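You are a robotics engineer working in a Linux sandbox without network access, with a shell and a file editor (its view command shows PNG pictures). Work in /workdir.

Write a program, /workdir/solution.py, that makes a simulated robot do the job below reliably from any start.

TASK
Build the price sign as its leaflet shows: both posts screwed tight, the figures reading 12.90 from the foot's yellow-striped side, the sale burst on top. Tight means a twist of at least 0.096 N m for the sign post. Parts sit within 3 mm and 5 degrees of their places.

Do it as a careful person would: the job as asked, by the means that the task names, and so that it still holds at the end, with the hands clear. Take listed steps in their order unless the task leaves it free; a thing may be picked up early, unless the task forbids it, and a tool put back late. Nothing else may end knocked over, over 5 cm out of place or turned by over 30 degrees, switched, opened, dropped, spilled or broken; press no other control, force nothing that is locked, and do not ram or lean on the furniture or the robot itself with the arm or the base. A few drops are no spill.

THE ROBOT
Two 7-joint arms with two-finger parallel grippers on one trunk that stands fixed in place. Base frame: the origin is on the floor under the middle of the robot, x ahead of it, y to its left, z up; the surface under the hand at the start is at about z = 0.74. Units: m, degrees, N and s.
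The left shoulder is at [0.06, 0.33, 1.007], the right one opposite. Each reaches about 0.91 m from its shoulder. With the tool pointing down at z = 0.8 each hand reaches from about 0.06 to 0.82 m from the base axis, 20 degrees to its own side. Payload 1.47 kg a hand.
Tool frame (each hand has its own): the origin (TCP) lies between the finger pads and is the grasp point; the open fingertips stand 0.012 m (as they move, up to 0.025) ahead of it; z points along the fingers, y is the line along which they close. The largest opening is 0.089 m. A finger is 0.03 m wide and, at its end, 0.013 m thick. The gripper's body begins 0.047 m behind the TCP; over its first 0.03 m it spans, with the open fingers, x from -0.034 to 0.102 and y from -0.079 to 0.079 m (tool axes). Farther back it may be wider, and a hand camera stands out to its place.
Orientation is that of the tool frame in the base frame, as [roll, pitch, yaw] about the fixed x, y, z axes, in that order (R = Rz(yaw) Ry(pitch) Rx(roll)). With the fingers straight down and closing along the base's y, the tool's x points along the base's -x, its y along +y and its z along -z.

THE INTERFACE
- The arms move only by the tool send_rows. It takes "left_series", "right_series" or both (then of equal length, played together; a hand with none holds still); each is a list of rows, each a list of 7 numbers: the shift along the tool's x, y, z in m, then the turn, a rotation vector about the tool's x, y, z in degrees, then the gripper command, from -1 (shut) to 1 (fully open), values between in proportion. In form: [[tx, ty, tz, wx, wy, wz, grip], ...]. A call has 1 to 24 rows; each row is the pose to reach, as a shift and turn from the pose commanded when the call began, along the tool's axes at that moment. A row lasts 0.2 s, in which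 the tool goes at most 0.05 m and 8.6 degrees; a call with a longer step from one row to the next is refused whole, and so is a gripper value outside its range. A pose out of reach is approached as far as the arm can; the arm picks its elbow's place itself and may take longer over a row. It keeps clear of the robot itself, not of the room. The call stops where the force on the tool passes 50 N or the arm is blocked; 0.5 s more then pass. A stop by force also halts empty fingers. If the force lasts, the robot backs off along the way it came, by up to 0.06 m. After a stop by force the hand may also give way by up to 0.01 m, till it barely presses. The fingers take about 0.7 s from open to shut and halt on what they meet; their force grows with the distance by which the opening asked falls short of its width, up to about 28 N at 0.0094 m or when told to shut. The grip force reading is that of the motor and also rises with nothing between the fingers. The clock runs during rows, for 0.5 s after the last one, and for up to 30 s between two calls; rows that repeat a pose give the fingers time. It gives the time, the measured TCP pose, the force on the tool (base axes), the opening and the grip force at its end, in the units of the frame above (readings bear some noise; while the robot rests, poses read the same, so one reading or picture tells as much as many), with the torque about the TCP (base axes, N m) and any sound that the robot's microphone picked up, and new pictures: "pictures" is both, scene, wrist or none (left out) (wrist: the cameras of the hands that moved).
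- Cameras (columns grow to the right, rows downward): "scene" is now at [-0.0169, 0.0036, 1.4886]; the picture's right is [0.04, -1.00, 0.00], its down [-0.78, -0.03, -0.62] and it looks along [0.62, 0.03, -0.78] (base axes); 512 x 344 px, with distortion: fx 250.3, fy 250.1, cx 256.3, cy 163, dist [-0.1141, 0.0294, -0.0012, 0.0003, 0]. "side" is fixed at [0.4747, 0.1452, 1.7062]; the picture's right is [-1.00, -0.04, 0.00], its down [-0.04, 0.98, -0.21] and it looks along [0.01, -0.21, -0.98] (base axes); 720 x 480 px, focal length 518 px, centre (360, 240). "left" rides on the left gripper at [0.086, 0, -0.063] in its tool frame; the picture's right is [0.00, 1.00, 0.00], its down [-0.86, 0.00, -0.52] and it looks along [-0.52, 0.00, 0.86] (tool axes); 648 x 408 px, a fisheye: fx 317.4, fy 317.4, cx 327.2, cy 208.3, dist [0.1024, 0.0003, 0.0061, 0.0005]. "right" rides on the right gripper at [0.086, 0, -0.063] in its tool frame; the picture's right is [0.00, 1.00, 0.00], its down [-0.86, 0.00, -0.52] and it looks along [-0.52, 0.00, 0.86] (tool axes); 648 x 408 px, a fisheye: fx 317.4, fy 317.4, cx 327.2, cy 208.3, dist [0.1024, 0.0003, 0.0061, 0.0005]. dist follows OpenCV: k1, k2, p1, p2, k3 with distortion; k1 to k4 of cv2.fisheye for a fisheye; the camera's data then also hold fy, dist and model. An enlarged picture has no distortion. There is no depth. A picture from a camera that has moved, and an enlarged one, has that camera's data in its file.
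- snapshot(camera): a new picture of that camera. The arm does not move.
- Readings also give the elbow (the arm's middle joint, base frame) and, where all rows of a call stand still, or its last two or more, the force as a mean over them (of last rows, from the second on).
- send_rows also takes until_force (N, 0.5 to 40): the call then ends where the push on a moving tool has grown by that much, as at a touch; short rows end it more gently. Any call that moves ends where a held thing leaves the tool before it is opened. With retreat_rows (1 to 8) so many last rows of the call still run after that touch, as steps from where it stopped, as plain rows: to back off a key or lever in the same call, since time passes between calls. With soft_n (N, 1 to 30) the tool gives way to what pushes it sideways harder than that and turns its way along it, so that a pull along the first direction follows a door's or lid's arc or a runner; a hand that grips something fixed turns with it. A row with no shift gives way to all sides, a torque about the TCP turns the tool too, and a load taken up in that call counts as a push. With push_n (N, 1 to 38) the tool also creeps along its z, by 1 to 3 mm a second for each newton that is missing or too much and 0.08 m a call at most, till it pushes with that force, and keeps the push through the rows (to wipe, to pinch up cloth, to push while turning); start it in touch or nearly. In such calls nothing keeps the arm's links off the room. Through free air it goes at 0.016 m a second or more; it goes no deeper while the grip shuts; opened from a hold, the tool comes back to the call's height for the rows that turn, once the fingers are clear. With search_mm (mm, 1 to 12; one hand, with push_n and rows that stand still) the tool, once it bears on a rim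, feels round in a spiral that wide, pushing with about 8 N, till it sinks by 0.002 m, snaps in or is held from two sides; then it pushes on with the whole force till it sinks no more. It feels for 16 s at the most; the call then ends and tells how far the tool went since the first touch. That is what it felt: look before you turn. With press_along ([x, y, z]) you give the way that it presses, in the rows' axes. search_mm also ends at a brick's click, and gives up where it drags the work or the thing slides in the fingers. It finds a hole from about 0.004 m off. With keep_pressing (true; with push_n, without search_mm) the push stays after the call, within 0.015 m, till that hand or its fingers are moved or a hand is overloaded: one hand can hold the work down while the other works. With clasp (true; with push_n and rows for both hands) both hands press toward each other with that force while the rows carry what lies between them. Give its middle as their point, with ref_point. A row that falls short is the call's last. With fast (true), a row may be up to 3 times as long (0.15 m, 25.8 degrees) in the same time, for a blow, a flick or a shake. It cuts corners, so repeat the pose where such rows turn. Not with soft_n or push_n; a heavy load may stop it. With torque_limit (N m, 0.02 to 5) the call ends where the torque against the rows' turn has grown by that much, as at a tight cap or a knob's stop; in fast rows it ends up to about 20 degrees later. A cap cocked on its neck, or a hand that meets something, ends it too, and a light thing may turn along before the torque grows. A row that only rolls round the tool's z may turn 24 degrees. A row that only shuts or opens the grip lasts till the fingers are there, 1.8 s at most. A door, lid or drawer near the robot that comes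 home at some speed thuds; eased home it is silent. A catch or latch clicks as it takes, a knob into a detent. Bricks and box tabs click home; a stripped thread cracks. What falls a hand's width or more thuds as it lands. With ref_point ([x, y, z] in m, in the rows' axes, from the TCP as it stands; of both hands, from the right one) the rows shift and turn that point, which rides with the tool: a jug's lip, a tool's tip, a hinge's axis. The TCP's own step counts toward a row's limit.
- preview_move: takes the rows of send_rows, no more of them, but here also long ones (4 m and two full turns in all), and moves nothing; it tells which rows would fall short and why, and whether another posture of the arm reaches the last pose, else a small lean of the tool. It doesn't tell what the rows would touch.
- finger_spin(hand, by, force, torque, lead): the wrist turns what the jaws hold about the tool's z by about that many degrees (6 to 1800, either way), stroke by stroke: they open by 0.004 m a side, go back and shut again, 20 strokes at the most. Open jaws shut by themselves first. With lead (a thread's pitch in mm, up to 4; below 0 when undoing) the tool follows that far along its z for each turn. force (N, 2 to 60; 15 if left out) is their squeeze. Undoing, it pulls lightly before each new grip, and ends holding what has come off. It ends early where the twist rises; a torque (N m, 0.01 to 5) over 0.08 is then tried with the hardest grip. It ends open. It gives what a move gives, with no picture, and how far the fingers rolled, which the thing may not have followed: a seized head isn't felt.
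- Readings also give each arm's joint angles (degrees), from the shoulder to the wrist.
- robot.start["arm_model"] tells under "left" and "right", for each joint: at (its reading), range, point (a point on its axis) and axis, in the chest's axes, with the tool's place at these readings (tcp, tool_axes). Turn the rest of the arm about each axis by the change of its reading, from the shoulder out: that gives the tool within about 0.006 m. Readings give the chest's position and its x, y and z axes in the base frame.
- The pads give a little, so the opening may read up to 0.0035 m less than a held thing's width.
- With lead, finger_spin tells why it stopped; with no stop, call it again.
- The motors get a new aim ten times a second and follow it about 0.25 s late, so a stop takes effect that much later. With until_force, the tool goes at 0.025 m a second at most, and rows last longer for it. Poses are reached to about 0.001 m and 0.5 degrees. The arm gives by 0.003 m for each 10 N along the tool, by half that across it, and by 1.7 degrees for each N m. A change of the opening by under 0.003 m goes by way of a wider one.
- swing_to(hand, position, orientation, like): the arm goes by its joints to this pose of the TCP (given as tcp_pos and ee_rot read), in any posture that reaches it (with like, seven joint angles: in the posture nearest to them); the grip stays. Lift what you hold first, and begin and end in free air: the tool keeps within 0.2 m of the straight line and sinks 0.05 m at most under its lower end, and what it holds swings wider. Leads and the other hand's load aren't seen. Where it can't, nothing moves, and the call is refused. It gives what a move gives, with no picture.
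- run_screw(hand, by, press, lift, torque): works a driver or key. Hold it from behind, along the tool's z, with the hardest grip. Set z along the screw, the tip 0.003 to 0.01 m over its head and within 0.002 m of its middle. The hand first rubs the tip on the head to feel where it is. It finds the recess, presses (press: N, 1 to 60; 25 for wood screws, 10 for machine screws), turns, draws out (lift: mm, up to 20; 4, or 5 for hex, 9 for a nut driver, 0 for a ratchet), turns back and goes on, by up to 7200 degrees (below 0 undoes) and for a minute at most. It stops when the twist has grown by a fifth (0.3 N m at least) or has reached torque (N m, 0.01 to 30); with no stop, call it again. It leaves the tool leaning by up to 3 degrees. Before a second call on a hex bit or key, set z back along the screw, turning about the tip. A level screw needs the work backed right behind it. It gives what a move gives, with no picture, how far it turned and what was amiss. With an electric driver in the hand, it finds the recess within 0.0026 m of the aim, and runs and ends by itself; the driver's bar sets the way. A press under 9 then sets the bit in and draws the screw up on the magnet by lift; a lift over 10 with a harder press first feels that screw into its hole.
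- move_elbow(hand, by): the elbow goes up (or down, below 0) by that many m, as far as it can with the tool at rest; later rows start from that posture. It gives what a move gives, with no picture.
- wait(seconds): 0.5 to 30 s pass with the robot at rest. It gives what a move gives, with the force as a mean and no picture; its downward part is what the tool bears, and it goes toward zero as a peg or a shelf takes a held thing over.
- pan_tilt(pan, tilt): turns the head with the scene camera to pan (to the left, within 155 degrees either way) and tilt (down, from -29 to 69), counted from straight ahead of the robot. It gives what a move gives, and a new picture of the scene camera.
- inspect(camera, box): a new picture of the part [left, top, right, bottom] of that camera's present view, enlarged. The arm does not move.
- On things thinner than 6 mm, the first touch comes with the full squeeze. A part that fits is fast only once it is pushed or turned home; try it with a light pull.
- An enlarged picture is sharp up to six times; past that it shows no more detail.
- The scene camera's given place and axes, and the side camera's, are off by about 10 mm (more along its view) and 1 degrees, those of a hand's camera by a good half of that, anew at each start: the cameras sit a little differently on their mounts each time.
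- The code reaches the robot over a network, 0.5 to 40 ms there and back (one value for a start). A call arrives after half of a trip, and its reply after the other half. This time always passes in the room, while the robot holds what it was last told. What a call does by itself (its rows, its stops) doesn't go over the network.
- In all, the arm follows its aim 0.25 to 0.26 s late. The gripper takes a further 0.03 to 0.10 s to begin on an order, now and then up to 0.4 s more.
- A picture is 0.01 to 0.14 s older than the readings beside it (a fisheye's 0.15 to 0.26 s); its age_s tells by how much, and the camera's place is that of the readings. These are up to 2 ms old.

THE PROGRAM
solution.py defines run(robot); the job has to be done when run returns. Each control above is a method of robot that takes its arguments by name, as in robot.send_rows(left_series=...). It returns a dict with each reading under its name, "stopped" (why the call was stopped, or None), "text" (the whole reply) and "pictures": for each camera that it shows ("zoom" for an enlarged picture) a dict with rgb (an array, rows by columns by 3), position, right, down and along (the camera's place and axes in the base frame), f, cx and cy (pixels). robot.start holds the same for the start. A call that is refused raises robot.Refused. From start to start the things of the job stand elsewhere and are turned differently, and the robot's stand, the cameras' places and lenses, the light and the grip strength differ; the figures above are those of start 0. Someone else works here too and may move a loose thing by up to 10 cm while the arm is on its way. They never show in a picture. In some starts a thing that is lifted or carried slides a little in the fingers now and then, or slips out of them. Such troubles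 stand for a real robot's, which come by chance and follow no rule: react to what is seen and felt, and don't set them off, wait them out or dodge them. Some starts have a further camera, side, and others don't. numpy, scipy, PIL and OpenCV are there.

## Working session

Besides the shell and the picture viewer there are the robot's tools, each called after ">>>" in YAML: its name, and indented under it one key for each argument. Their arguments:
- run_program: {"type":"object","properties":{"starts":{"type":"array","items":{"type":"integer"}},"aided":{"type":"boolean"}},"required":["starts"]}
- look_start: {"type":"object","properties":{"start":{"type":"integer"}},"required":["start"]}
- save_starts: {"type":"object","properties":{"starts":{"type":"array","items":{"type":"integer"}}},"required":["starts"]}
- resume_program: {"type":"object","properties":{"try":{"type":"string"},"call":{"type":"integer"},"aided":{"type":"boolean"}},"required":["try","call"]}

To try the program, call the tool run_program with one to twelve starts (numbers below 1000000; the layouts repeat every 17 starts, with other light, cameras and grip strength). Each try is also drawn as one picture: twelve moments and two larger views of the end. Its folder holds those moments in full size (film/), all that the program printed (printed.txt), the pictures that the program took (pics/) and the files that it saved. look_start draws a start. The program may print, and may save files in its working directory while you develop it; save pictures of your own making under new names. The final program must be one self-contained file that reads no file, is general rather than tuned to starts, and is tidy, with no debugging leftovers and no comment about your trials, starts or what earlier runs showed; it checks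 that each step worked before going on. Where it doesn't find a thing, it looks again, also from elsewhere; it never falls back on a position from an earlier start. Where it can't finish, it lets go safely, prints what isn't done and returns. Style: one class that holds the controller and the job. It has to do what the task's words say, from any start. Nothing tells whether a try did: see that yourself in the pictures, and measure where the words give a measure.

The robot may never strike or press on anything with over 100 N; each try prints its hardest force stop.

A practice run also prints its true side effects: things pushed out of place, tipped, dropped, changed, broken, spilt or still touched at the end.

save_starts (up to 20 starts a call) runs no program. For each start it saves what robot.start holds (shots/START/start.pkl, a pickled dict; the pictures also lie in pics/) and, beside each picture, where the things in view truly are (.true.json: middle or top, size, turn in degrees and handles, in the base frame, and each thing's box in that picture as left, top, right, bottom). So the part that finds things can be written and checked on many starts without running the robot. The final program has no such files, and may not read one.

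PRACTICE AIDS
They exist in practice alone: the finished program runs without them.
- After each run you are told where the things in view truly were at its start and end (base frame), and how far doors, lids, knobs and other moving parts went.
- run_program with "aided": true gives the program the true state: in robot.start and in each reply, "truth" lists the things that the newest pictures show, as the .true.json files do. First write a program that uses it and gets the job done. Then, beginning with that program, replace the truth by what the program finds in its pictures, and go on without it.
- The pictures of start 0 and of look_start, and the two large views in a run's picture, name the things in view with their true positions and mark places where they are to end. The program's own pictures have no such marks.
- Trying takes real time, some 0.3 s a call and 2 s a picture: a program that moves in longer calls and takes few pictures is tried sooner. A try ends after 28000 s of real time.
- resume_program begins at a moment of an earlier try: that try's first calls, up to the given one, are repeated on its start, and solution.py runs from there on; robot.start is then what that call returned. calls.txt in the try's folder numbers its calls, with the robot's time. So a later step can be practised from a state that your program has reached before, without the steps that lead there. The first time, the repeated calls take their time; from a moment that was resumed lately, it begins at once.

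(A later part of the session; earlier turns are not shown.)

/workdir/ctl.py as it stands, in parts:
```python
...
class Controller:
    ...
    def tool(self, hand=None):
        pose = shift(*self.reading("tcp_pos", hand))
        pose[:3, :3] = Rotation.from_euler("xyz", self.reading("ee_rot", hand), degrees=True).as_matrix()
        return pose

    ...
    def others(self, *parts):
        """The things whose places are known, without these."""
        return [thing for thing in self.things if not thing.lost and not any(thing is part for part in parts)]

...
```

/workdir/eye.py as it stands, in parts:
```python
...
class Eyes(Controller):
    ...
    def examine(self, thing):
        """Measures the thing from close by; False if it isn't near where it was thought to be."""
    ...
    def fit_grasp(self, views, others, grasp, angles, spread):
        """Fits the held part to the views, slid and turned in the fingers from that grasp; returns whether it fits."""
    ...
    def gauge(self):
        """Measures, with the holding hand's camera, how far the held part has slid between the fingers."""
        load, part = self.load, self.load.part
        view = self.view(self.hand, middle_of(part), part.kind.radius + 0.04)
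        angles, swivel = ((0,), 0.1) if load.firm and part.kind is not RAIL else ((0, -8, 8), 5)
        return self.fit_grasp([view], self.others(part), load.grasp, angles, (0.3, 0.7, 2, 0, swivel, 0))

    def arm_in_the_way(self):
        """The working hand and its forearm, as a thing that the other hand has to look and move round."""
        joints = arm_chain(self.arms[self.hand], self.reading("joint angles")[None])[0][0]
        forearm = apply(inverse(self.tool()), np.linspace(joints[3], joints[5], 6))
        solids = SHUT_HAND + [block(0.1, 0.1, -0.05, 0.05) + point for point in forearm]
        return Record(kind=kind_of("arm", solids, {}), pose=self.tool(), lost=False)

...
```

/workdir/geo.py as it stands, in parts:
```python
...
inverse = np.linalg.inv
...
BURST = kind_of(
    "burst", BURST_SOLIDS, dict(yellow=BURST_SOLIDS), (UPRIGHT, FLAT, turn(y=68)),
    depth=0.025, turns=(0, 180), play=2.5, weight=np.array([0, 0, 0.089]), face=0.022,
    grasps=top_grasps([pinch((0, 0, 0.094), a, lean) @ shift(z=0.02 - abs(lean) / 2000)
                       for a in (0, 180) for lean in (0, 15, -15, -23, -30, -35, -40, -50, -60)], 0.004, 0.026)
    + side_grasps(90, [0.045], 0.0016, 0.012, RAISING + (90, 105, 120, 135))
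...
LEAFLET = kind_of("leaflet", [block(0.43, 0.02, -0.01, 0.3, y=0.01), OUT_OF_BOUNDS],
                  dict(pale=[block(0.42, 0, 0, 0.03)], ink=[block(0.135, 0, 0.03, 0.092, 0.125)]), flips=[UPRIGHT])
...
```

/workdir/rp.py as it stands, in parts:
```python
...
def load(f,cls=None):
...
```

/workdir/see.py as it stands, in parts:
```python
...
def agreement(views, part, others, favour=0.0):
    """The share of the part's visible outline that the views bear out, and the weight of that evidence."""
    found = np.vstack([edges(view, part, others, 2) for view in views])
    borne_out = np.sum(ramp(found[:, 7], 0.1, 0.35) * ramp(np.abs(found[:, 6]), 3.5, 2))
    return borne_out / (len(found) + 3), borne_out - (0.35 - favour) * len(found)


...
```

View /workdir/my/a.png

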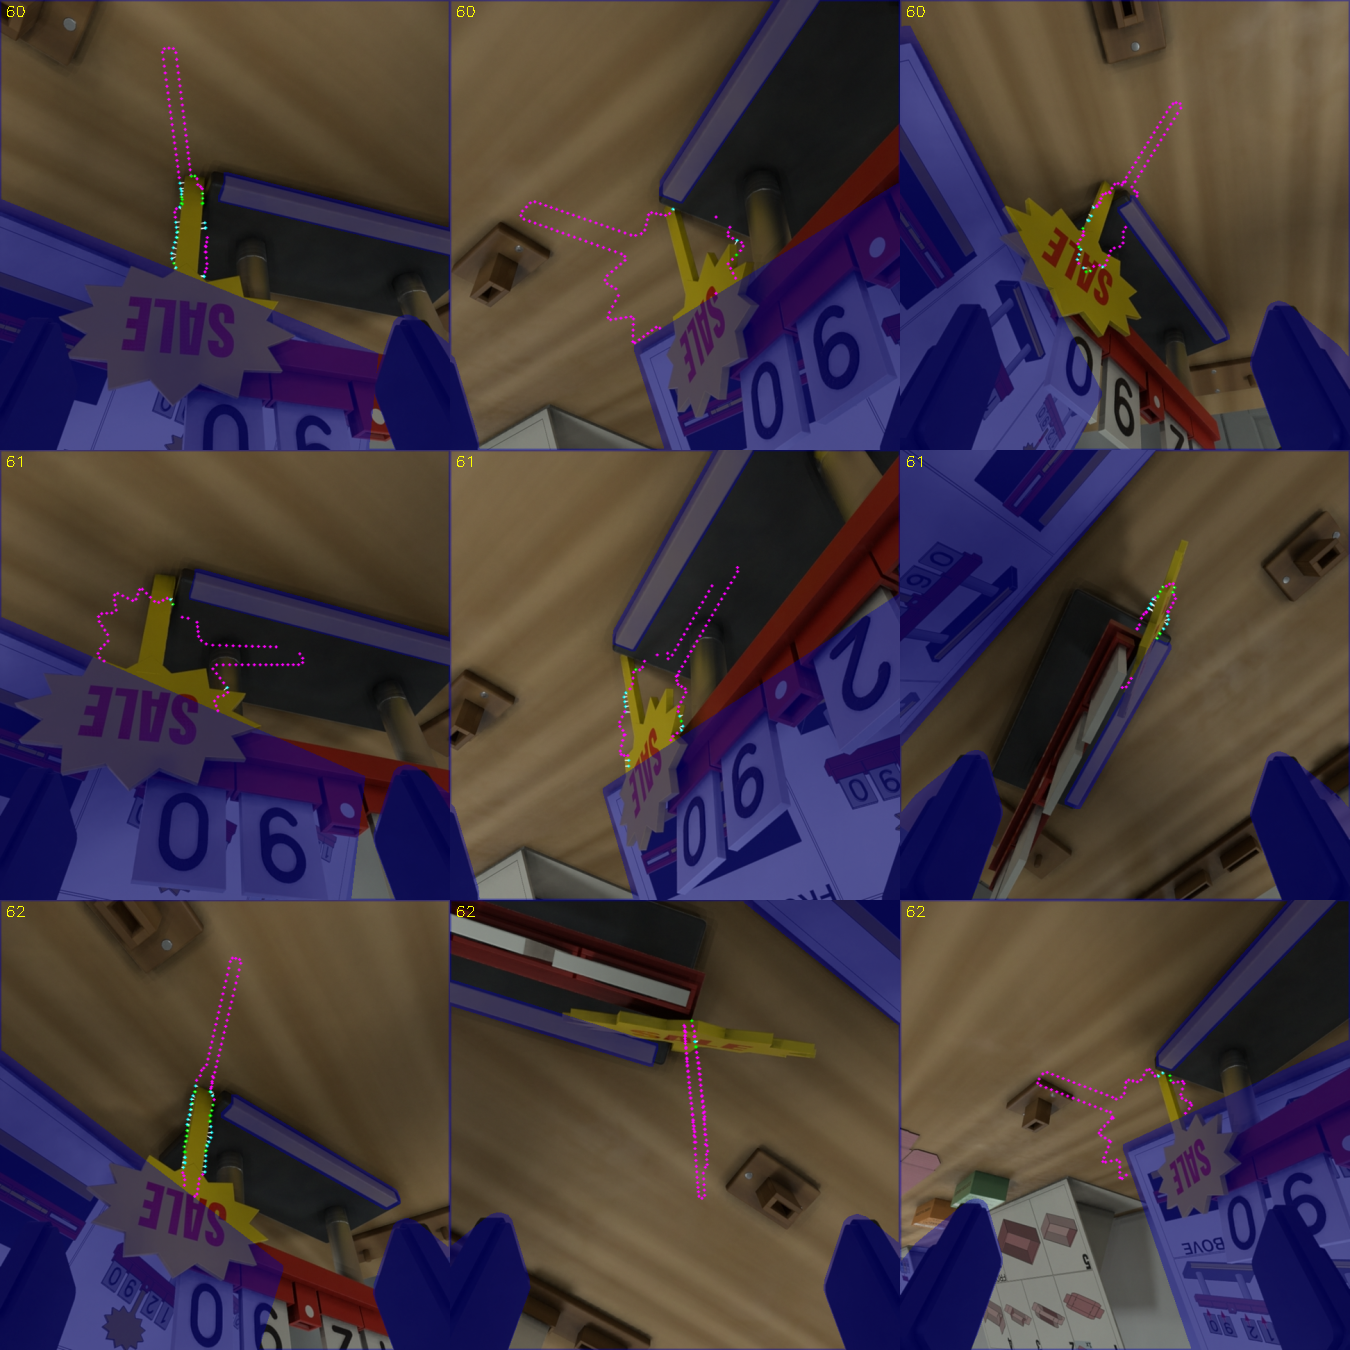

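```bash
cd /workdir && sed -n 1,30p feas.py; cat > t28.py <<'EOF'
from feas import *
import see,eye,re,multiprocessing as mp
orig=see.without_lookalikes
def nomask(view,kind,others): return orig(view,kind,[o for o in others if o.kind is not LEAFLET] if kind is BURST else others)
class K(J):
    def views_of(s,t,c,*a,**k): r=s.vv[:c]; s.vv=s.vv[c:]; return r
    def use(s,h): pass
def one(f):
    out=[]
    for fn in (orig,nomask):
        eye.without_lookalikes=fn
        j,t,vs=load(f,K); j.vv=vs
        if 'exam' in f:
            if len(vs)<3: return None
            r=j.examine(t); out.append(f"{r} {agreement(vs,t,j.others(t))[0]:.2f} {Dev.vs(j,t)[:30]}")
        else:
            if not vs: return None
            if not hasattr(j.load,'first'): return None
            if 'side' in f: r=j.fit_grasp(vs,j.others(t)+[j.arm_in_the_way()],j.load.first,(0,-8,8,-16,16,-24,24),(2,.5,2,0,4,0))
            else:
                j.view=lambda *a:vs[0]; r=j.gauge()
            out.append(f"{r} {Dev.vs(j,t,j.tool()@inverse(j.load.grasp))[:30]}")
    return f[14:].replace('/snap/',' '),out
fs=[f for r in('030','035','036','037','038') for f in sorted(glob.glob(f'/workdir/runs/{r}_*/snap/*_burst.pkl')) if 'exam' in f or r>='036']
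with mp.Pool(os.cpu_count()) as p:
    n=0
    for r in p.imap(one,fs):
        if r:
            n+=1
            if r[1][0]!=r[1][1]: print(*r)
print(n)
EOF
nproc; time timeout 560 python t28.py
```

```text
from rp import *
import re,sys
class J(Job):
    def bare(s,p):
        l=apply(inverse(s.rack.pose),p); sg=np.sign(apply(inverse(s.rack.pose),s.foot.pose[:3,3])[1])
        sx=np.sign(apply(inverse(s.rack.pose),s.stand.pose[:3,3])[0])
        r=(l[...,1]*sg>-0.085)&(l[...,0]*sx<0.3)&(l[...,0]*sx>-0.3)
        return r&(s.outside(p)<.068)
def states(kind):
    for d in sorted(glob.glob('/workdir/runs/029_*')):
        if '016_start45' in d or '016_start38' in d: continue
        seen=set()
        for f in sorted(glob.glob(d+f'/snap/*exam_{kind}*')):
            j,t,_=load(f,J)
            k=[i for i,p in enumerate(j.steps) if p is t]
            if not k or k[0] in seen or j.load or t.lost: continue
            seen.add(k[0]); yield f,j,t
def fallen(j,t,rng):
    a=t.pose[:3,3]; b=j.seat_of(t)[:3,3]
    for _ in range(200):
        u=rng.choice([0,rng.uniform(),1],p=[.45,.35,.2]); c=a+(b-a)*u+rng.normal(0,.035,3)
        att=t.kind.attitudes[1]@turn(z=rng.choice([0,180]) if t.kind is not POST else 0)
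        for h in (0,.016):
            p=shift(c[0],c[1],TABLE+h+.0002)@turn(z=rng.uniform(0,360))@att
            pts=np.vstack([np.array(list(product(*(np.linspace(l,hh,4) for l,hh in zip(*bx))))) for bx in t.kind.boxes])
            if h and j.distances(apply(p,t.kind.middle[None]*(1,1,1))*(1,1,0)+(0,0,TABLE+.01),[x for x in j.things if x is not j.foot],table=False)[0]>0: continue
            if j.distances(apply(p,pts),[t],table=False).min()>0.0001 and j.bare(apply(p,pts)).all(): return p
if __name__=='__main__':
  rng=np.random.default_rng(int(sys.argv[2])); out=[]
  for f,j,t in states(sys.argv[1]):
2
030_start88 063_exam_burst.pkl ['True 0.97 | err [0.012 0.054 0.535] -0.3', 'True 0.97 | err [0.012 0.051 0.535] -0.3']
030_start88 068_exam_burst.pkl ['True 0.95 | err [-0.088 -0.2    0.535] -', 'True 0.95 | err [-0.088 -0.199  0.535] -']
030_start88 069_exam_burst.pkl ['True 0.96 | err [-0.104 -0.015  0.477] 0', 'True 0.96 | err [-0.104 -0.017  0.477] 0']
030_start88 070_exam_burst.pkl ['True 0.96 | err [-0.193  0.152  0.308] -', 'True 0.96 | err [-0.111  0.076  0.258] 0']
030_start90 054_exam_burst.pkl ['True 0.88 | err [-0.284  0.055 -0.412] 0', 'True 0.88 | err [-0.285  0.055 -0.414] 0']
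030_start90 057_exam_burst.pkl ['True 0.87 | err [ 0.049 -0.066 -0.518] 0', 'True 0.87 | err [-0.006 -0.138 -0.432] 0']
030_start90 058_exam_burst.pkl ['True 0.84 | err [ 0.288  0.211 -0.114] 0', 'True 0.84 | err [ 0.289  0.214 -0.118] 0']
030_start90 059_exam_burst.pkl ['True 0.95 | err [ 0.037 -0.329  0.   ] -', 'True 0.95 | err [ 0.036 -0.33   0.   ] -']
030_start92 058_exam_burst.pkl ['True 0.94 | err [ 0.363 -0.234  0.542] -', 'True 0.94 | err [ 0.36  -0.232  0.548] -']
030_start92 059_exam_burst.pkl ['True 0.95 | err [0.347 0.007 0.463] -0.4', 'True 0.95 | err [0.359 0.019 0.485] -0.3']
030_start92 060_exam_burst.pkl ['True 0.95 | err [ 0.514 -0.273  0.604] -', 'True 0.95 | err [ 0.514 -0.273  0.605] -']
030_start92 062_exam_burst.pkl ['True 0.85 | err [ 0.077 -0.305 -0.258] -', 'True 0.85 | err [ 0.092 -0.291 -0.221] -']
036_start1100 060_side_burst.pkl ['True | err [ 0.154 -0.568  0.441] 0', 'True | err [-0.052 -0.568  0.306] 0']
036_start1101 072_side_burst.pkl ['True | err [-0.118 -0.58  -0.65 ] 0', 'True | err [-0.101 -0.58  -0.579] 0']
036_start1102 064_side_burst.pkl ['True | err [-0.173  0.025  0.238] 0', 'True | err [-0.361  0.024  0.411] 0']
036_start1104 055_gauge_burst.pkl ['True | err [ 0.269 -0.253 -0.461] 0', 'True | err [ 0.269 -0.266 -0.594] 0']
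036_start1107 071_side_burst.pkl ['True | err [-1.613  0.29   3.729] 0', 'True | err [0.553 0.29  0.203] 0.4 ']
036_start1107 075_side_burst.pkl ['True | err [-1.69  -0.431  2.101] 0', 'True | err [-0.253 -0.434  0.407] 0']
036_start1108 062_side_burst.pkl ['True | err [-0.669 -0.012  2.046] 0', 'True | err [-0.56  -0.02  -0.393] 0']
036_start1109 067_side_burst.pkl ['True | err [ 0.006 -0.349  1.092] -', 'True | err [ 0.178 -0.35   0.796] -']
036_start1110 074_side_burst.pkl ['True | err [ 0.547 -0.055  0.26 ] 0', 'True | err [ 0.707 -0.055  0.049] 0']
037_start1114 053_side_burst.pkl ['True | err [0.413 0.314 0.108] -0.1', 'True | err [ 0.459  0.314 -0.063] -']
037_start1116 061_side_burst.pkl ['True | err [ 0.236  0.293 19.8  ] -', 'True | err [-0.15   0.315 -0.292] -']
037_start1116 065_side_burst.pkl ['True | err [-0.209  0.436 -0.257] -', 'True | err [-0.121  0.436 -0.587] -']
037_start1117 055_side_burst.pkl ['True | err [-0.499 -0.152  0.075] 0', 'True | err [-0.561 -0.152  0.042] 0']
037_start1119 055_side_burst.pkl ['True | err [ 0.357 -0.328  0.226] -', 'True | err [ 0.339 -0.328  0.17 ] -']
037_start1120 064_side_burst.pkl ['True | err [-1.441 -0.325  1.043] -', 'True | err [-0.508 -0.329 -0.407] -']
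037_start1121 060_side_burst.pkl ['True | err [-0.976 -0.065  0.314] 0', 'True | err [-0.904 -0.067 -0.223] 0']
037_start1123 066_side_burst.pkl ['True | err [-0.291  0.043 -0.253] 0', 'True | err [-0.271  0.043 -0.241] 0']
038_start1124 061_gauge_burst.pkl ['True | err [-0.112 -0.515 -0.426] 0', 'True | err [-0.112 -0.535 -0.374] 0']
038_start1125 059_side_burst.pkl ['True | err [ 0.09  -0.175 -0.425] -', 'True | err [ 0.101 -0.175 -0.462] -']
038_start1127 056_side_burst.pkl ['True | err [ 0.164 -0.208  0.063] -', 'True | err [ 0.141 -0.208  0.109] -']
038_start1129 067_side_burst.pkl ['True | err [ 0.439 -0.047  0.06 ] -', 'True | err [ 0.449 -0.047 -0.054] -']
038_start1130 065_gauge_burst.pkl ['True | err [-0.014  0.523 -0.215] -', 'True | err [-0.013  0.528 -0.178] -']
038_start1131 082_side_burst.pkl ['True | err [ 0.122  0.458 -0.309] -', 'True | err [ 0.146  0.458 -0.322] -']
038_start1132 060_exam_burst.pkl ['False 0.08 | err [-22.5    -8.    -22.578', 'True 0.97 | err [-0.53   0.516  0.403] 0']
038_start1132 061_exam_burst.pkl ['False 0.08 | err [-35.     21.     -6.578', 'True 0.90 | err [ 0.26  -0.318  0.618] 0']
038_start1132 062_exam_burst.pkl ['False 0.01 | err [ 0.036 44.641  1.805] 0', 'True 0.91 | err [ 0.501 -0.044  0.411] 0']
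038_start1132 063_exam_burst.pkl ['False 0.01 | err [-13.    -87.    -22.578', 'True 0.95 | err [-0.273  0.224  0.466] 0']
038_start1132 065_exam_burst.pkl ['False 0.09 | err [ 93.5   -22.5   -22.578', 'True 0.47 | err [139.282  59.973 -41.147']
038_start1133 059_side_burst.pkl ['True | err [ 0.405 -0.318 -0.31 ] 0', 'True | err [ 0.411 -0.318 -0.342] 0']
038_start1134 076_gauge_burst.pkl ['True | err [ 0.069 -0.453  0.245] -', 'True | err [ 0.069 -0.426  0.273] -']
038_start1135 055_side_burst.pkl ['True | err [ 0.212 -0.407  0.604] 0', 'True | err [ 0.184 -0.407  0.587] 0']
128
real	5m12.834s
user	10m11.226s
sys	0m0.992s
```

```bash
cd /workdir && ls && wc -l geo.py see.py ctl.py eye.py job.py && grep -n "shunned" job.py ctl.py eye.py && grep -n "def without_lookalikes" -A32 see.py && grep -n "least_share" *.py | grep -v v31 | head -20 && grep -n "\[:6\]" eye.py
```

```text
__pycache__
aid.py
both.py
build.py
core.py
ctl.py
dev.py
devjob.py
devstub.py
devx.py
drops.py
dv.py
e1.py
e2.py
e3.py
e4.py
e5.py
e6.py
e7.py
e8.py
e9.py
ed.py
eye.py
feas.py
feas2.py
geo.py
jg.sh
job.py
juggle.py
lg.sh
mont.py
my
old
old2
old3
old4
pics
pm.py
res.py
rp.py
runs
see.py
shots
show.py
slid.py
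solution.py
start0
surv.py
t1.py
t10.py
t11.py
t12.py
t13.py
t14.py
t15.py
t16.py
t17.py
t18.py
t19.py
t2.py
t20.py
t21.py
t22.py
t23.py
t24.py
t25.py
t26.py
t27.py
t28.py
t3.py
t4.py
t5.py
t6.py
t7.py
t8.py
t9.py
teq.py
v31.py
vis.py
  377 geo.py
  232 see.py
  219 ctl.py
  410 eye.py
  503 job.py
 1741 total
job.py:228:            self.shunned[self.hand].append((goal, 1.5))
ctl.py:19:        self.shunned = {hand: [] for hand in HANDS}
ctl.py:72:            self.shunned[self.hand].append((goal, 3))
ctl.py:149:        self.shunned[self.hand].append((goal, 10))
ctl.py:217:        for pose, penalty in self.shunned[hand]:
41:def without_lookalikes(view, kind, others):
42-    """The view with the leaflet, and whatever has the tint of this kind of thing, left out."""
43-    solids = []
44-    for other, tint in product(others, kind.looks):
45-        shown = other.kind.solids[:1] if other.kind is LEAFLET else looks_of(other.kind, other.pose).get(tint, [])
46-        solids += [apply(other.pose, solid) for solid in shown]
47-    covered = silhouette(view.free.shape, [project(view, solid) for solid in solids])
48-    return Record(**dict(vars(view), free=view.free & ~cv2.dilate(covered, np.ones((7, 7)))))
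49-
50-
51-def behind(eye, points, pose, boxes):
52-    """Which points lie behind or inside one of the boxes."""
53-    start = apply(inverse(pose), points)
54-    way = apply(inverse(pose), eye) - start + 1e-9
55-    way /= np.linalg.norm(way, axis=1, keepdims=True)
56-    low, high = ((boxes[:, side] + inset - start[:, None]) / way[:, None] for side, inset in ((0, 5e-4), (1, -5e-4)))
57-    return (np.maximum(low, high).min(2) > np.maximum(np.minimum(low, high).max(2), 0)).any(1)
58-
59-
60-def hidden(eye, points, things):
61-    return np.any([behind(eye, points, thing.pose, thing.kind.boxes) for thing in things], 0)
62-
63-
64-def outline(view, solids):
65-    """Points along the solids' outline in the view, with the outward directions in the picture."""
66-    pieces = [project(view, solid) for solid in solids]
67-    points, normals = [np.zeros((0, 3))], [np.zeros((0, 2))]
68-    for solid, pixels in zip(solids, pieces):
69-        ring = cv2.convexHull(np.float32(pixels), returnPoints=False)[:, 0]
70-        for first, second in zip(ring, np.roll(ring, -1)):
71-            way = pixels[second] - pixels[first]
72-            length = np.hypot(*way)
73-            if 3 < length < 4000:
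e4.py:18:sub('eye.py','''        if best.share < thing.kind.least_share:
e4.py:22:''','''        if best.share < thing.kind.least_share:
eye.py:309:        if best.share < thing.kind.least_share:
geo.py:229:    is lost in shadow (shade), the share of the outline that has to be seen (least_share), its centre of mass (weight)
geo.py:235:    usual = dict(shade=-1.0, fallen_looks=looks, least_share=0.42, weight=middle, face=0.004, play=0.0,
geo.py:326:FULL_HOLDER = kind_of("pair of posts", HOLDER_SOLIDS + PEGGED_POSTS, dict(pale=POST_SHOULDERS), least_share=0.56)
302:            starts += [pose for _, pose in self.guesses(views, thing, point, 0.08, 0.002, 2)[:6]]
```

```bash
cd /workdir && cat geo.py
```

```text
"""Builds the price sign: two posts, the rail, the figures 12.90 and the sale burst."""
from contextlib import suppress
from itertools import product

import cv2
import numpy as np
from scipy.optimize import linear_sum_assignment
from scipy.spatial.transform import Rotation

TABLE = 0.74
TRUNK_FRONT = 0.14
FULL_OPENING = 0.089
FINGERTIP = 0.025
HANDS = ("left", "right")


class Record:
    """A few named values."""

    def __init__(self, **values):
        self.__dict__.update(values)


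class Mishap(Exception):
    """A step went wrong; it can be tried again."""


class Unfinished(Exception):
    """The job cannot go on."""


# Poses are 4 x 4 matrices; lengths are in metres and angles in degrees.

inverse = np.linalg.inv


def shift(x=0.0, y=0.0, z=0.0):
    pose = np.eye(4)
    pose[:3, 3] = x, y, z
    return pose


def turn(x=0.0, y=0.0, z=0.0):
    pose = np.eye(4)
    pose[:3, :3] = Rotation.from_rotvec([x, y, z], degrees=True).as_matrix()
    return pose


def apply(pose, points):
    return np.asarray(points) @ pose[:3, :3].T + pose[:3, 3]


def apply_each(poses, points):
    return points @ poses[:, :3, :3].transpose(0, 2, 1) + poses[:, None, :3, 3]


def turn_of(pose):
    return Rotation.from_matrix(pose[:3, :3]).as_rotvec(degrees=True)


def yaw_of(pose):
    return np.degrees(np.arctan2(pose[1, 0], pose[0, 0]))


def gap(first, second):
    """Distance and angle between two poses."""
    step = inverse(first) @ second
    return np.linalg.norm(step[:3, 3]), np.linalg.norm(turn_of(step))


def is_near(first, second, distance, angle):
    return np.less(gap(first, second), (distance, angle)).all()


def spacing(poses, pose):
    """How far each of the poses is from this one."""
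    return np.linalg.norm(poses[:, :3, 3] - pose[:3, 3], axis=1)


def alike(poses, pose, distance):
    """Which of the poses are within the distance of this one, and turned nearly as it is."""
    return (spacing(poses, pose) < distance) & ((poses * pose)[:, :3, :3].sum((1, 2)) > 2.95)


def unit(vectors):
    return vectors / np.linalg.norm(vectors, axis=-1, keepdims=True)


def ramp(value, low, high):
    return np.clip((value - low) / (high - low), 0, 1)


def between(start, goal, step):
    """Poses on the straight way to the goal, at most a row apart."""
    way, swing = goal[:3, 3] - start[:3, 3], turn_of(inverse(start) @ goal)
    count = int(np.ceil(max(1, np.linalg.norm(way) / step, np.linalg.norm(swing) / 7)))
    return [shift(*way * t) @ start @ turn(*swing * t) for t in np.arange(1, count + 1) / count]


def other_hand(hand):
    return HANDS[hand == "left"]


def hand_pose(point, azimuth, lean=0.0):
    """Fingers down at the point, the camera towards the azimuth, the body leaning to that side."""
    return shift(*point) @ turn(z=azimuth) @ turn(x=180) @ turn(y=-lean)


HAND_CAMERA = shift(0.086, 0, -0.063) @ turn(y=-31.1) @ turn(z=90)


def view_pose(point, azimuth, elevation, distance):
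    """The tool pose at which the hand's camera looks at the point."""
    pose = hand_pose(point, azimuth, 58.9 - elevation)
    camera = pose @ HAND_CAMERA
    return shift(*(point - camera[:3, 2] * distance - camera[:3, 3])) @ pose


def fingertip(opening):
    """How far the fingertips stand ahead of the tool's origin; they swing back as they open."""
    return FINGERTIP - 2.7 * max(0, opening - 0.02) ** 2


def hand_spheres(opening):
    """Balls (x, y, z, radius) in the tool frame that fill the fingers, and the rest of the hand."""
    tip = fingertip(opening)
    finger = [(0.0125, 0.003, 0.003, 0.003), (0.0125, 0.003, 0.012, 0.003), (0.0125, 0.003, 0.025, 0.003),
              (0.009, 0.007, 0.017, 0.007), (0.009, 0.007, 0.032, 0.007), (0.007, 0.01, 0.047, 0.009)]
    fingers = [(i * x, j * (opening / 2 + y), tip - z, r) for x, y, z, r in finger for i in (-1, 0, 1) for j in (-1, 1)]
    halves = [(0, opening / 2 + 0.022, tip - 0.063, 0.011), (0, 0.072, -0.056, 0.012), (0, 0.076, -0.072, 0.013),
              (0.012, 0.034, -0.064, 0.019), (-0.012, 0.034, -0.064, 0.019), (0, 0.018, -0.1, 0.037)]
    body = [(x, j * y, z, r) for x, y, z, r in halves for j in (-1, 1)]
    body += [(0.012, 0, -0.064, 0.019), (-0.012, 0, -0.064, 0.019), (-0.04, 0, -0.103, 0.028), (0.09, 0, -0.08, 0.027),
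             (0.055, 0, -0.105, 0.015), (0, 0, -0.155, 0.055), (0, 0, -0.21, 0.06)]
    return np.array(fingers), np.array(body)


def arm_chain(arm, angles):
    """For each set of joint angles: the joints' points, their axes and the tool pose."""
    rotation, offset = np.tile(np.eye(3), (len(angles), 1, 1)), np.zeros((len(angles), 3))
    points, axes = [], []
    for point, axis, change in zip(arm.points, arm.axes, np.radians(angles - arm.at).T):
        points.append(rotation @ point + offset)
        axes.append(rotation @ axis)
        rotation = rotation @ Rotation.from_rotvec(change[:, None] * axis).as_matrix()
        offset = points[-1] - rotation @ point
    tool = np.tile(np.eye(4), (len(angles), 1, 1))
    tool[:, :3, :3], tool[:, :3, 3] = rotation @ arm.tool, rotation @ arm.tcp + offset
    return np.stack(points, 1), np.stack(axes, 1), tool


def arm_solve(arm, poses):
    """Joint angles with the elbow up for each tool pose, and the degrees left to the nearest limit."""
    goal, goal_z = poses[:, :3, 3], poses[:, :3, 2]
    way = goal - 0.25 * goal_z - arm.points[0]
    angles = np.tile([0.0, 25.0, -20.0, 95.0, 0.0, 70.0, 0.0], (len(poses), 1))
    angles[:, 0] = arm.axes[0][2] * np.degrees(np.arctan2(way[:, 1], way[:, 0])) + 20
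    free = [0, 1, 3, 4, 5]
    for _ in range(16):
        points, axes, tool = arm_chain(arm, angles)
        tcp, z = tool[:, :3, 3], tool[:, :3, 2]
        error = np.hstack([goal - tcp, 0.2 * (goal_z - z)])
        slope = np.dstack([np.cross(axes, tcp[:, None] - points), 0.2 * np.cross(axes, z[:, None])])[:, free]
        step = np.linalg.solve(slope @ slope.transpose(0, 2, 1) + 2e-4 * np.eye(5), slope @ error[..., None])[..., 0]
        angles[:, free] += np.degrees(step / np.maximum(1, np.abs(step).max(1, keepdims=True) / 0.35))
        angles[:, 3] = np.maximum(angles[:, 3], 30)
    x, goal_x = tool[:, :3, 0], poses[:, :3, 0]
    angles[:, 6] = np.degrees(np.arctan2((np.cross(x, goal_x) * axes[:, 6]).sum(1), (x * goal_x).sum(1)))
    spare = np.minimum(np.minimum(angles - arm.range[:, 0], arm.range[:, 1] - angles).min(1) - 8, angles[:, 3] - 38)
    return angles, np.where(np.abs(error).max(1) < 1e-3, spare, -1)


# The things. Each has its origin under its middle, x along its width and its front towards -y.

UPRIGHT, FLAT = np.eye(4), turn(x=90)


def block(length, width, bottom, top, x=0.0, y=0.0):
    return np.array(list(product((x - length / 2, x + length / 2), (y - width / 2, y + width / 2), (bottom, top))))


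def rod(radius, bottom, top, x=0.0):
    angles = np.radians(range(0, 360, 30))
    return np.array([(x + radius * np.cos(a), radius * np.sin(a), z) for a in angles for z in (bottom, top)])


def star():
    """The burst's head: its core and its twelve spikes."""
    angles = np.radians(range(0, 360, 15))
    reach = np.tile([1, 0.76], 12)
    rim = np.c_[0.056 * reach * np.cos(angles), 0.0952 + 0.0338 * reach * np.sin(angles)]
    pieces = [rim[1::2]] + [rim[[i - 1, i, i + 1]] for i in range(0, 24, 2)]
    return [np.array([(x, y, z) for x, z in piece for y in (-0.002, 0.002)]) for piece in pieces]


def pinch(tip, azimuth, lean, width=0.0):
    """A grasp with the fingertips at that point of the part."""
    return hand_pose(tip, azimuth, lean) @ shift(z=-fingertip(width))


def side_grasps(azimuth, heights, beyond, width, leans, frame=UPRIGHT):
    """Slanting grasps for a part that has fallen over; the fingertips' corners reach so far beyond its middle."""
    grasps = []
    for side, height, lean, sign in product((azimuth, azimuth + 180), heights, leans, (-1, 1)):
        corner = 0.0125 * abs(np.cos(np.radians(lean))) + 0.003 * (1 - np.sin(np.radians(lean)))
        tip = apply(turn(z=side), (sign * (corner - beyond), 0, height))
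        pose = frame @ pinch(tip, side, sign * lean, width)
        grasps.append(Record(pose=pose, width=width, opening=width + 0.008, firm=False))
    return grasps


# The fingers, shut on a thin part, and the rest of the hand, in the tool frame.
SHUT_HAND = [block(0.032, 0.034, -0.047, 0.026), block(0.16, 0.17, -0.27, -0.04, 0.04)]

# Poses in which the shut fingertips, or their lower corner, press on the origin.
PRESSES = np.array([hand_pose((0, 0, 0), azimuth, lean) @ shift(-0.015 * np.sign(lean), 0, -FINGERTIP)
                    for azimuth, lean in product(range(0, 360, 20), (0, -20, 20, -35, 35, -50, 50, -65, 65, -75, 75))])


def top_grasps(poses, width, slack=0.016, firm=True):
    return [Record(pose=pose, width=width, opening=width + slack, firm=firm) for pose in poses]


def kind_of(name, solids, looks, attitudes=(UPRIGHT,), **traits):
    """A kind of thing: the convex solids it fills, those that show in each tint, and the ways it can stand or lie.

    Its other traits: how deep it sits in a socket (depth), by how many degrees it rocks there (play), the turns with
    which it fits its seat (turns) and that leave its outline the same (flips), the height under which its outline
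    is lost in shadow (shade), the share of the outline that has to be seen (least_share), its centre of mass (weight)
    and how far its flat side reaches round that (face)."""
    corners = np.vstack(solids)
    middle = (corners.min(0) + corners.max(0)) / 2
    boxes = np.array([(solid.min(0), solid.max(0)) for solid in solids])
    grid = product(*(np.linspace(low, high, int((high - low) / 0.015) + 2) for low, high in zip(*boxes[0])))
    usual = dict(shade=-1.0, fallen_looks=looks, least_share=0.42, weight=middle, face=0.004, play=0.0,
                 flips=[UPRIGHT, turn(z=180)], grasps=[])
    return Record(
        **{**usual, **traits}, name=name, solids=solids, looks=looks, corners=corners, middle=middle, boxes=boxes,
        radius=np.linalg.norm(corners - middle, axis=1).max(),
        marks=np.unique(np.vstack([list(grid), corners]).round(4), axis=0),
        attitudes=[shift(*-apply(way, middle)[:2], -apply(way, corners)[:, 2].min()) @ way for way in attitudes])


def is_upright(pose):
    return pose[2, 2] > 0.7


def looks_of(kind, pose):
    return kind.looks if is_upright(pose) else kind.fallen_looks


def middle_of(thing):
    return apply(thing.pose, thing.kind.middle)


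STUDS = (-0.06, 0.06)
SOCKETS = dict(zip("1290", (-0.0787, -0.034, 0.034, 0.0787)))
PEGS = (-0.04, 0.04)
RACK_SLOTS = 0.067 * (np.arange(6) - 2.5)
FOOT_TOP, POST_BODY, THREAD, SOCKET_FLOOR, HOLDER_FLOOR = 0.017, 0.07, 0.004, 0.015, 0.008
FOOT_TRAIL = 0.135
HOVER = 0.03
RAISING = (40, 50, 60, 70, 80)

FOOT = kind_of(
    "foot", [block(0.199, 0.09, 0, 0.016)] + [block(0.008, 0.008, 0, 0.029, x) for x in STUDS],
    dict(dark=[block(0.199, 0.0776, 0, 0.016, y=0.0058)],
         yellow=[block(0.184, 0.012, 0.016, 0.0165, y=-0.039), block(0.184, 0.0003, 0.0075, 0.0165, y=-0.045)]),
    shade=0.006, flips=[UPRIGHT])

POST_SOLIDS = [rod(0.01, 0, POST_BODY), rod(0.004, POST_BODY, 0.083)]
# The part of a lying post that mirrors the ceiling.
POST_GLEAM = [rod(0.0079, 0.0005, 0.0695, 0.0032), rod(0.0032, POST_BODY, 0.082, 0.0013)]
POST = kind_of(
    "post", POST_SOLIDS, dict(pale=[rod(0.01, POST_BODY - 0.0004, POST_BODY)]), (UPRIGHT, turn(y=-90)),
    fallen_looks=dict(pale=POST_GLEAM), depth=0.012, turns=range(0, 360, 30),
    grasps=top_grasps([pinch((0, 0, 0.02), a, 0) for a in range(0, 360, 30)], 0.02)
    + side_grasps(0, [0.038], 0.008, 0.02, RAISING)
    + side_grasps(0, [0.012, 0.035, 0.058], 0.003, 0.02, (60, 90, 120)))

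RAIL_SOLIDS = [block(0.2035, 0.0216, 0, 0.017), block(0.0193, 0.0113, 0.017, 0.039)]
RAIL_SOLIDS += [block(0.0425, 0.0112, 0.017, 0.0295, x) for x in SOCKETS.values()]
RAIL = kind_of(
    "rail", RAIL_SOLIDS, dict(red=RAIL_SOLIDS), (UPRIGHT, FLAT),
    depth=0.013, turns=(0, 180), weight=np.array([0, 0, 0.01]),
    grasps=top_grasps([pinch((0, 0, 0.019 + 0.016 * abs(np.sin(np.radians(lean)))), a, lean)
                       for a in (0, 180) for lean in (0, 12, -12, -24, -36)], 0.0115)
    + top_grasps([pinch((x, 0, 0.019), a, 0) for x in (-0.034, 0.034) for a in (0, 180)], 0.0112, 0.01, firm=False)
    + side_grasps(90, [0.0435], 0.009, 0.0193, (62, 70, 78)))

TILE_SOLIDS = [block(0.036, 0.0045, 0, 0.056)]
TILE = kind_of(
    "tile", TILE_SOLIDS, dict(pale=TILE_SOLIDS), (UPRIGHT, FLAT, turn(y=90)),
    depth=0.015, turns=(0,), play=2.0, face=0.013,
    flips=[turn(z=a) @ way for a in (0, 180) for way in (UPRIGHT, shift(z=0.056) @ turn(y=180))],
    grasps=top_grasps([pinch((0, 0, 0.0185 + abs(lean) / 4000), a, lean)
                       for a in (0, 180) for lean in (0, 12, -12, 24, -24, -36)], 0.0045)
    + top_grasps([pinch((0, 0, 0.031), a, lean) @ shift(z=0.006)
                  for a in (0, 180) for lean in (-130, -90, -50, 50, 90, 130)], 0.0045, 0.01, firm=False)
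    + side_grasps(90, [0.033], 0.0018, 0.036, RAISING) + side_grasps(90, [0.023], 0.0018, 0.036, (120, 130, 140))
    + side_grasps(90, [0.008, 0.028, 0.048], 0.0012, 0.036, [90])
    + side_grasps(90, [0], 0.0012, 0.056, (45, 65, 90, 115, 135), shift(z=0.028) @ turn(y=90)))

BURST_SOLIDS = [block(0.012, 0.004, 0, 0.07)] + star()
BURST = kind_of(
    "burst", BURST_SOLIDS, dict(yellow=BURST_SOLIDS), (UPRIGHT, FLAT, turn(y=68)),
    depth=0.025, turns=(0, 180), play=2.5, weight=np.array([0, 0, 0.089]), face=0.022,
    grasps=top_grasps([pinch((0, 0, 0.094), a, lean) @ shift(z=0.02 - abs(lean) / 2000)
                       for a in (0, 180) for lean in (0, 15, -15, -23, -30, -35, -40, -50, -60)], 0.004, 0.026)
    + side_grasps(90, [0.045], 0.0016, 0.012, RAISING + (90, 105, 120, 135))
    + side_grasps(90, [0.025], 0.0012, 0.012, (90, 120)))

RACK_SOLIDS = [block(0.41, 0.03, 0, HOLDER_FLOOR)] + [block(0.044, 0.013, 0, 0.023, x) for x in RACK_SLOTS]
HOLDER_SOLIDS = [block(0.13, 0.05, 0, HOLDER_FLOOR)] + [block(0.008, 0.008, 0, 0.02, x) for x in PEGS]
STAND_SOLIDS = [block(0.06, 0.04, 0, HOLDER_FLOOR), block(0.026, 0.018, 0, 0.034)]
RACK = kind_of("tile rack", RACK_SOLIDS, {})
HOLDER = kind_of("post holder", HOLDER_SOLIDS, {})
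STAND = kind_of("burst stand", STAND_SOLIDS, {})

# The three holders are found by the parts that stand in them.
RACKED_TILES = [block(0.036, 0.0045, 0.02, 0.064, x) for x in RACK_SLOTS]
PEGGED_POSTS = [solid + (x, 0, HOLDER_FLOOR) for solid in POST_SOLIDS for x in PEGS]
POST_SHOULDERS = [rod(0.01, 0.0776, 0.078, x) for x in PEGS]
STANDING_BURST = [solid + (0, 0, HOLDER_FLOOR) for solid in BURST_SOLIDS]
FULL_RACK = kind_of("row of tiles", RACK_SOLIDS + RACKED_TILES, dict(pale=RACKED_TILES))
FULL_HOLDER = kind_of("pair of posts", HOLDER_SOLIDS + PEGGED_POSTS, dict(pale=POST_SHOULDERS), least_share=0.56)
FULL_STAND = kind_of("burst in its stand", STAND_SOLIDS + STANDING_BURST, dict(yellow=STANDING_BURST), play=BURST.play)

OUT_OF_BOUNDS = block(1.6, 0.6, -0.3, 0.7, y=0.3)  # all that lies behind the leaflet's plane
LEAFLET = kind_of("leaflet", [block(0.43, 0.02, -0.01, 0.3, y=0.01), OUT_OF_BOUNDS],
                  dict(pale=[block(0.42, 0, 0, 0.03)], ink=[block(0.135, 0, 0.03, 0.092, 0.125)]), flips=[UPRIGHT])
LEAFLET.attitudes = [turn(x=-27)]

# The centre lines of the printed figures, in millimetres across and up the tile.
STROKES = {
    "0": [(0, 49), (5, 47), (8, 41), (8, 29), (5, 23), (0, 21), (-5, 23), (-8, 29), (-8, 41), (-5, 47), (0, 49)],
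    "1": [(-5, 44), (1, 49), (1, 21)],
    "2": [(-7, 44), (-4, 48), (0, 49), (5, 47), (7, 42), (5, 36), (-8, 21), (8, 21)],
    "5": [(7, 49), (-6, 49), (-7, 37), (0, 39), (6, 36), (8, 30), (5, 23), (0, 21), (-7, 24)],
    "7": [(-8, 49), (8, 49), (-2, 21)],
    "9": [(8, 41), (5, 35), (0, 33), (-5, 35), (-8, 41), (-5, 47), (0, 49), (5, 47), (8, 41),
          (8, 28), (5, 23), (0, 21), (-6, 24)],
}


def sits(kind, pose, place):
    """Whether a part with this measured pose is in that place."""
    step = inverse(place) @ pose
    angle = np.degrees(np.arccos(min(1, step[2, 2]))) if kind is POST else np.linalg.norm(turn_of(step))
    return np.hypot(*step[:2, 3]) < 0.004 and abs(apply(step, kind.middle)[2] - kind.middle[2]) < 0.0035 and angle < 6


def unrolled(pose):
    """A fallen post's pose with its x axis on top."""
    return pose if is_upright(pose) else pose @ turn(z=np.degrees(np.arctan2(pose[2, 1], pose[2, 0])))


def set_on(kind, pose, height):
    """The pose raised or lowered till the thing's lowest corner is at that height."""
    return shift(z=height - apply(pose, kind.corners)[:, 2].min()) @ pose


def laid_level(kind, pose):
    """The pose turned about the thing's middle till its steepest axis is plumb."""
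    axis = pose[:3, np.argmax(np.abs(pose[2, :3]))]
    middle = apply(pose, kind.middle)
    return shift(*middle) @ turn(*np.degrees(np.cross(axis * np.sign(axis[2]), (0, 0, 1)))) @ shift(*-middle) @ pose


def levelled(kind, pose):
    """The pose set level on the table, a holder's plate or the foot, if it nearly is so."""
    level = laid_level(kind, pose)
    for height in (0, HOLDER_FLOOR, 0.016):
        resting = set_on(kind, level, TABLE + height)
        if np.linalg.norm(apply(resting, kind.corners) - apply(pose, kind.corners), axis=1).max() < 0.005:
            return resting
    return None
```

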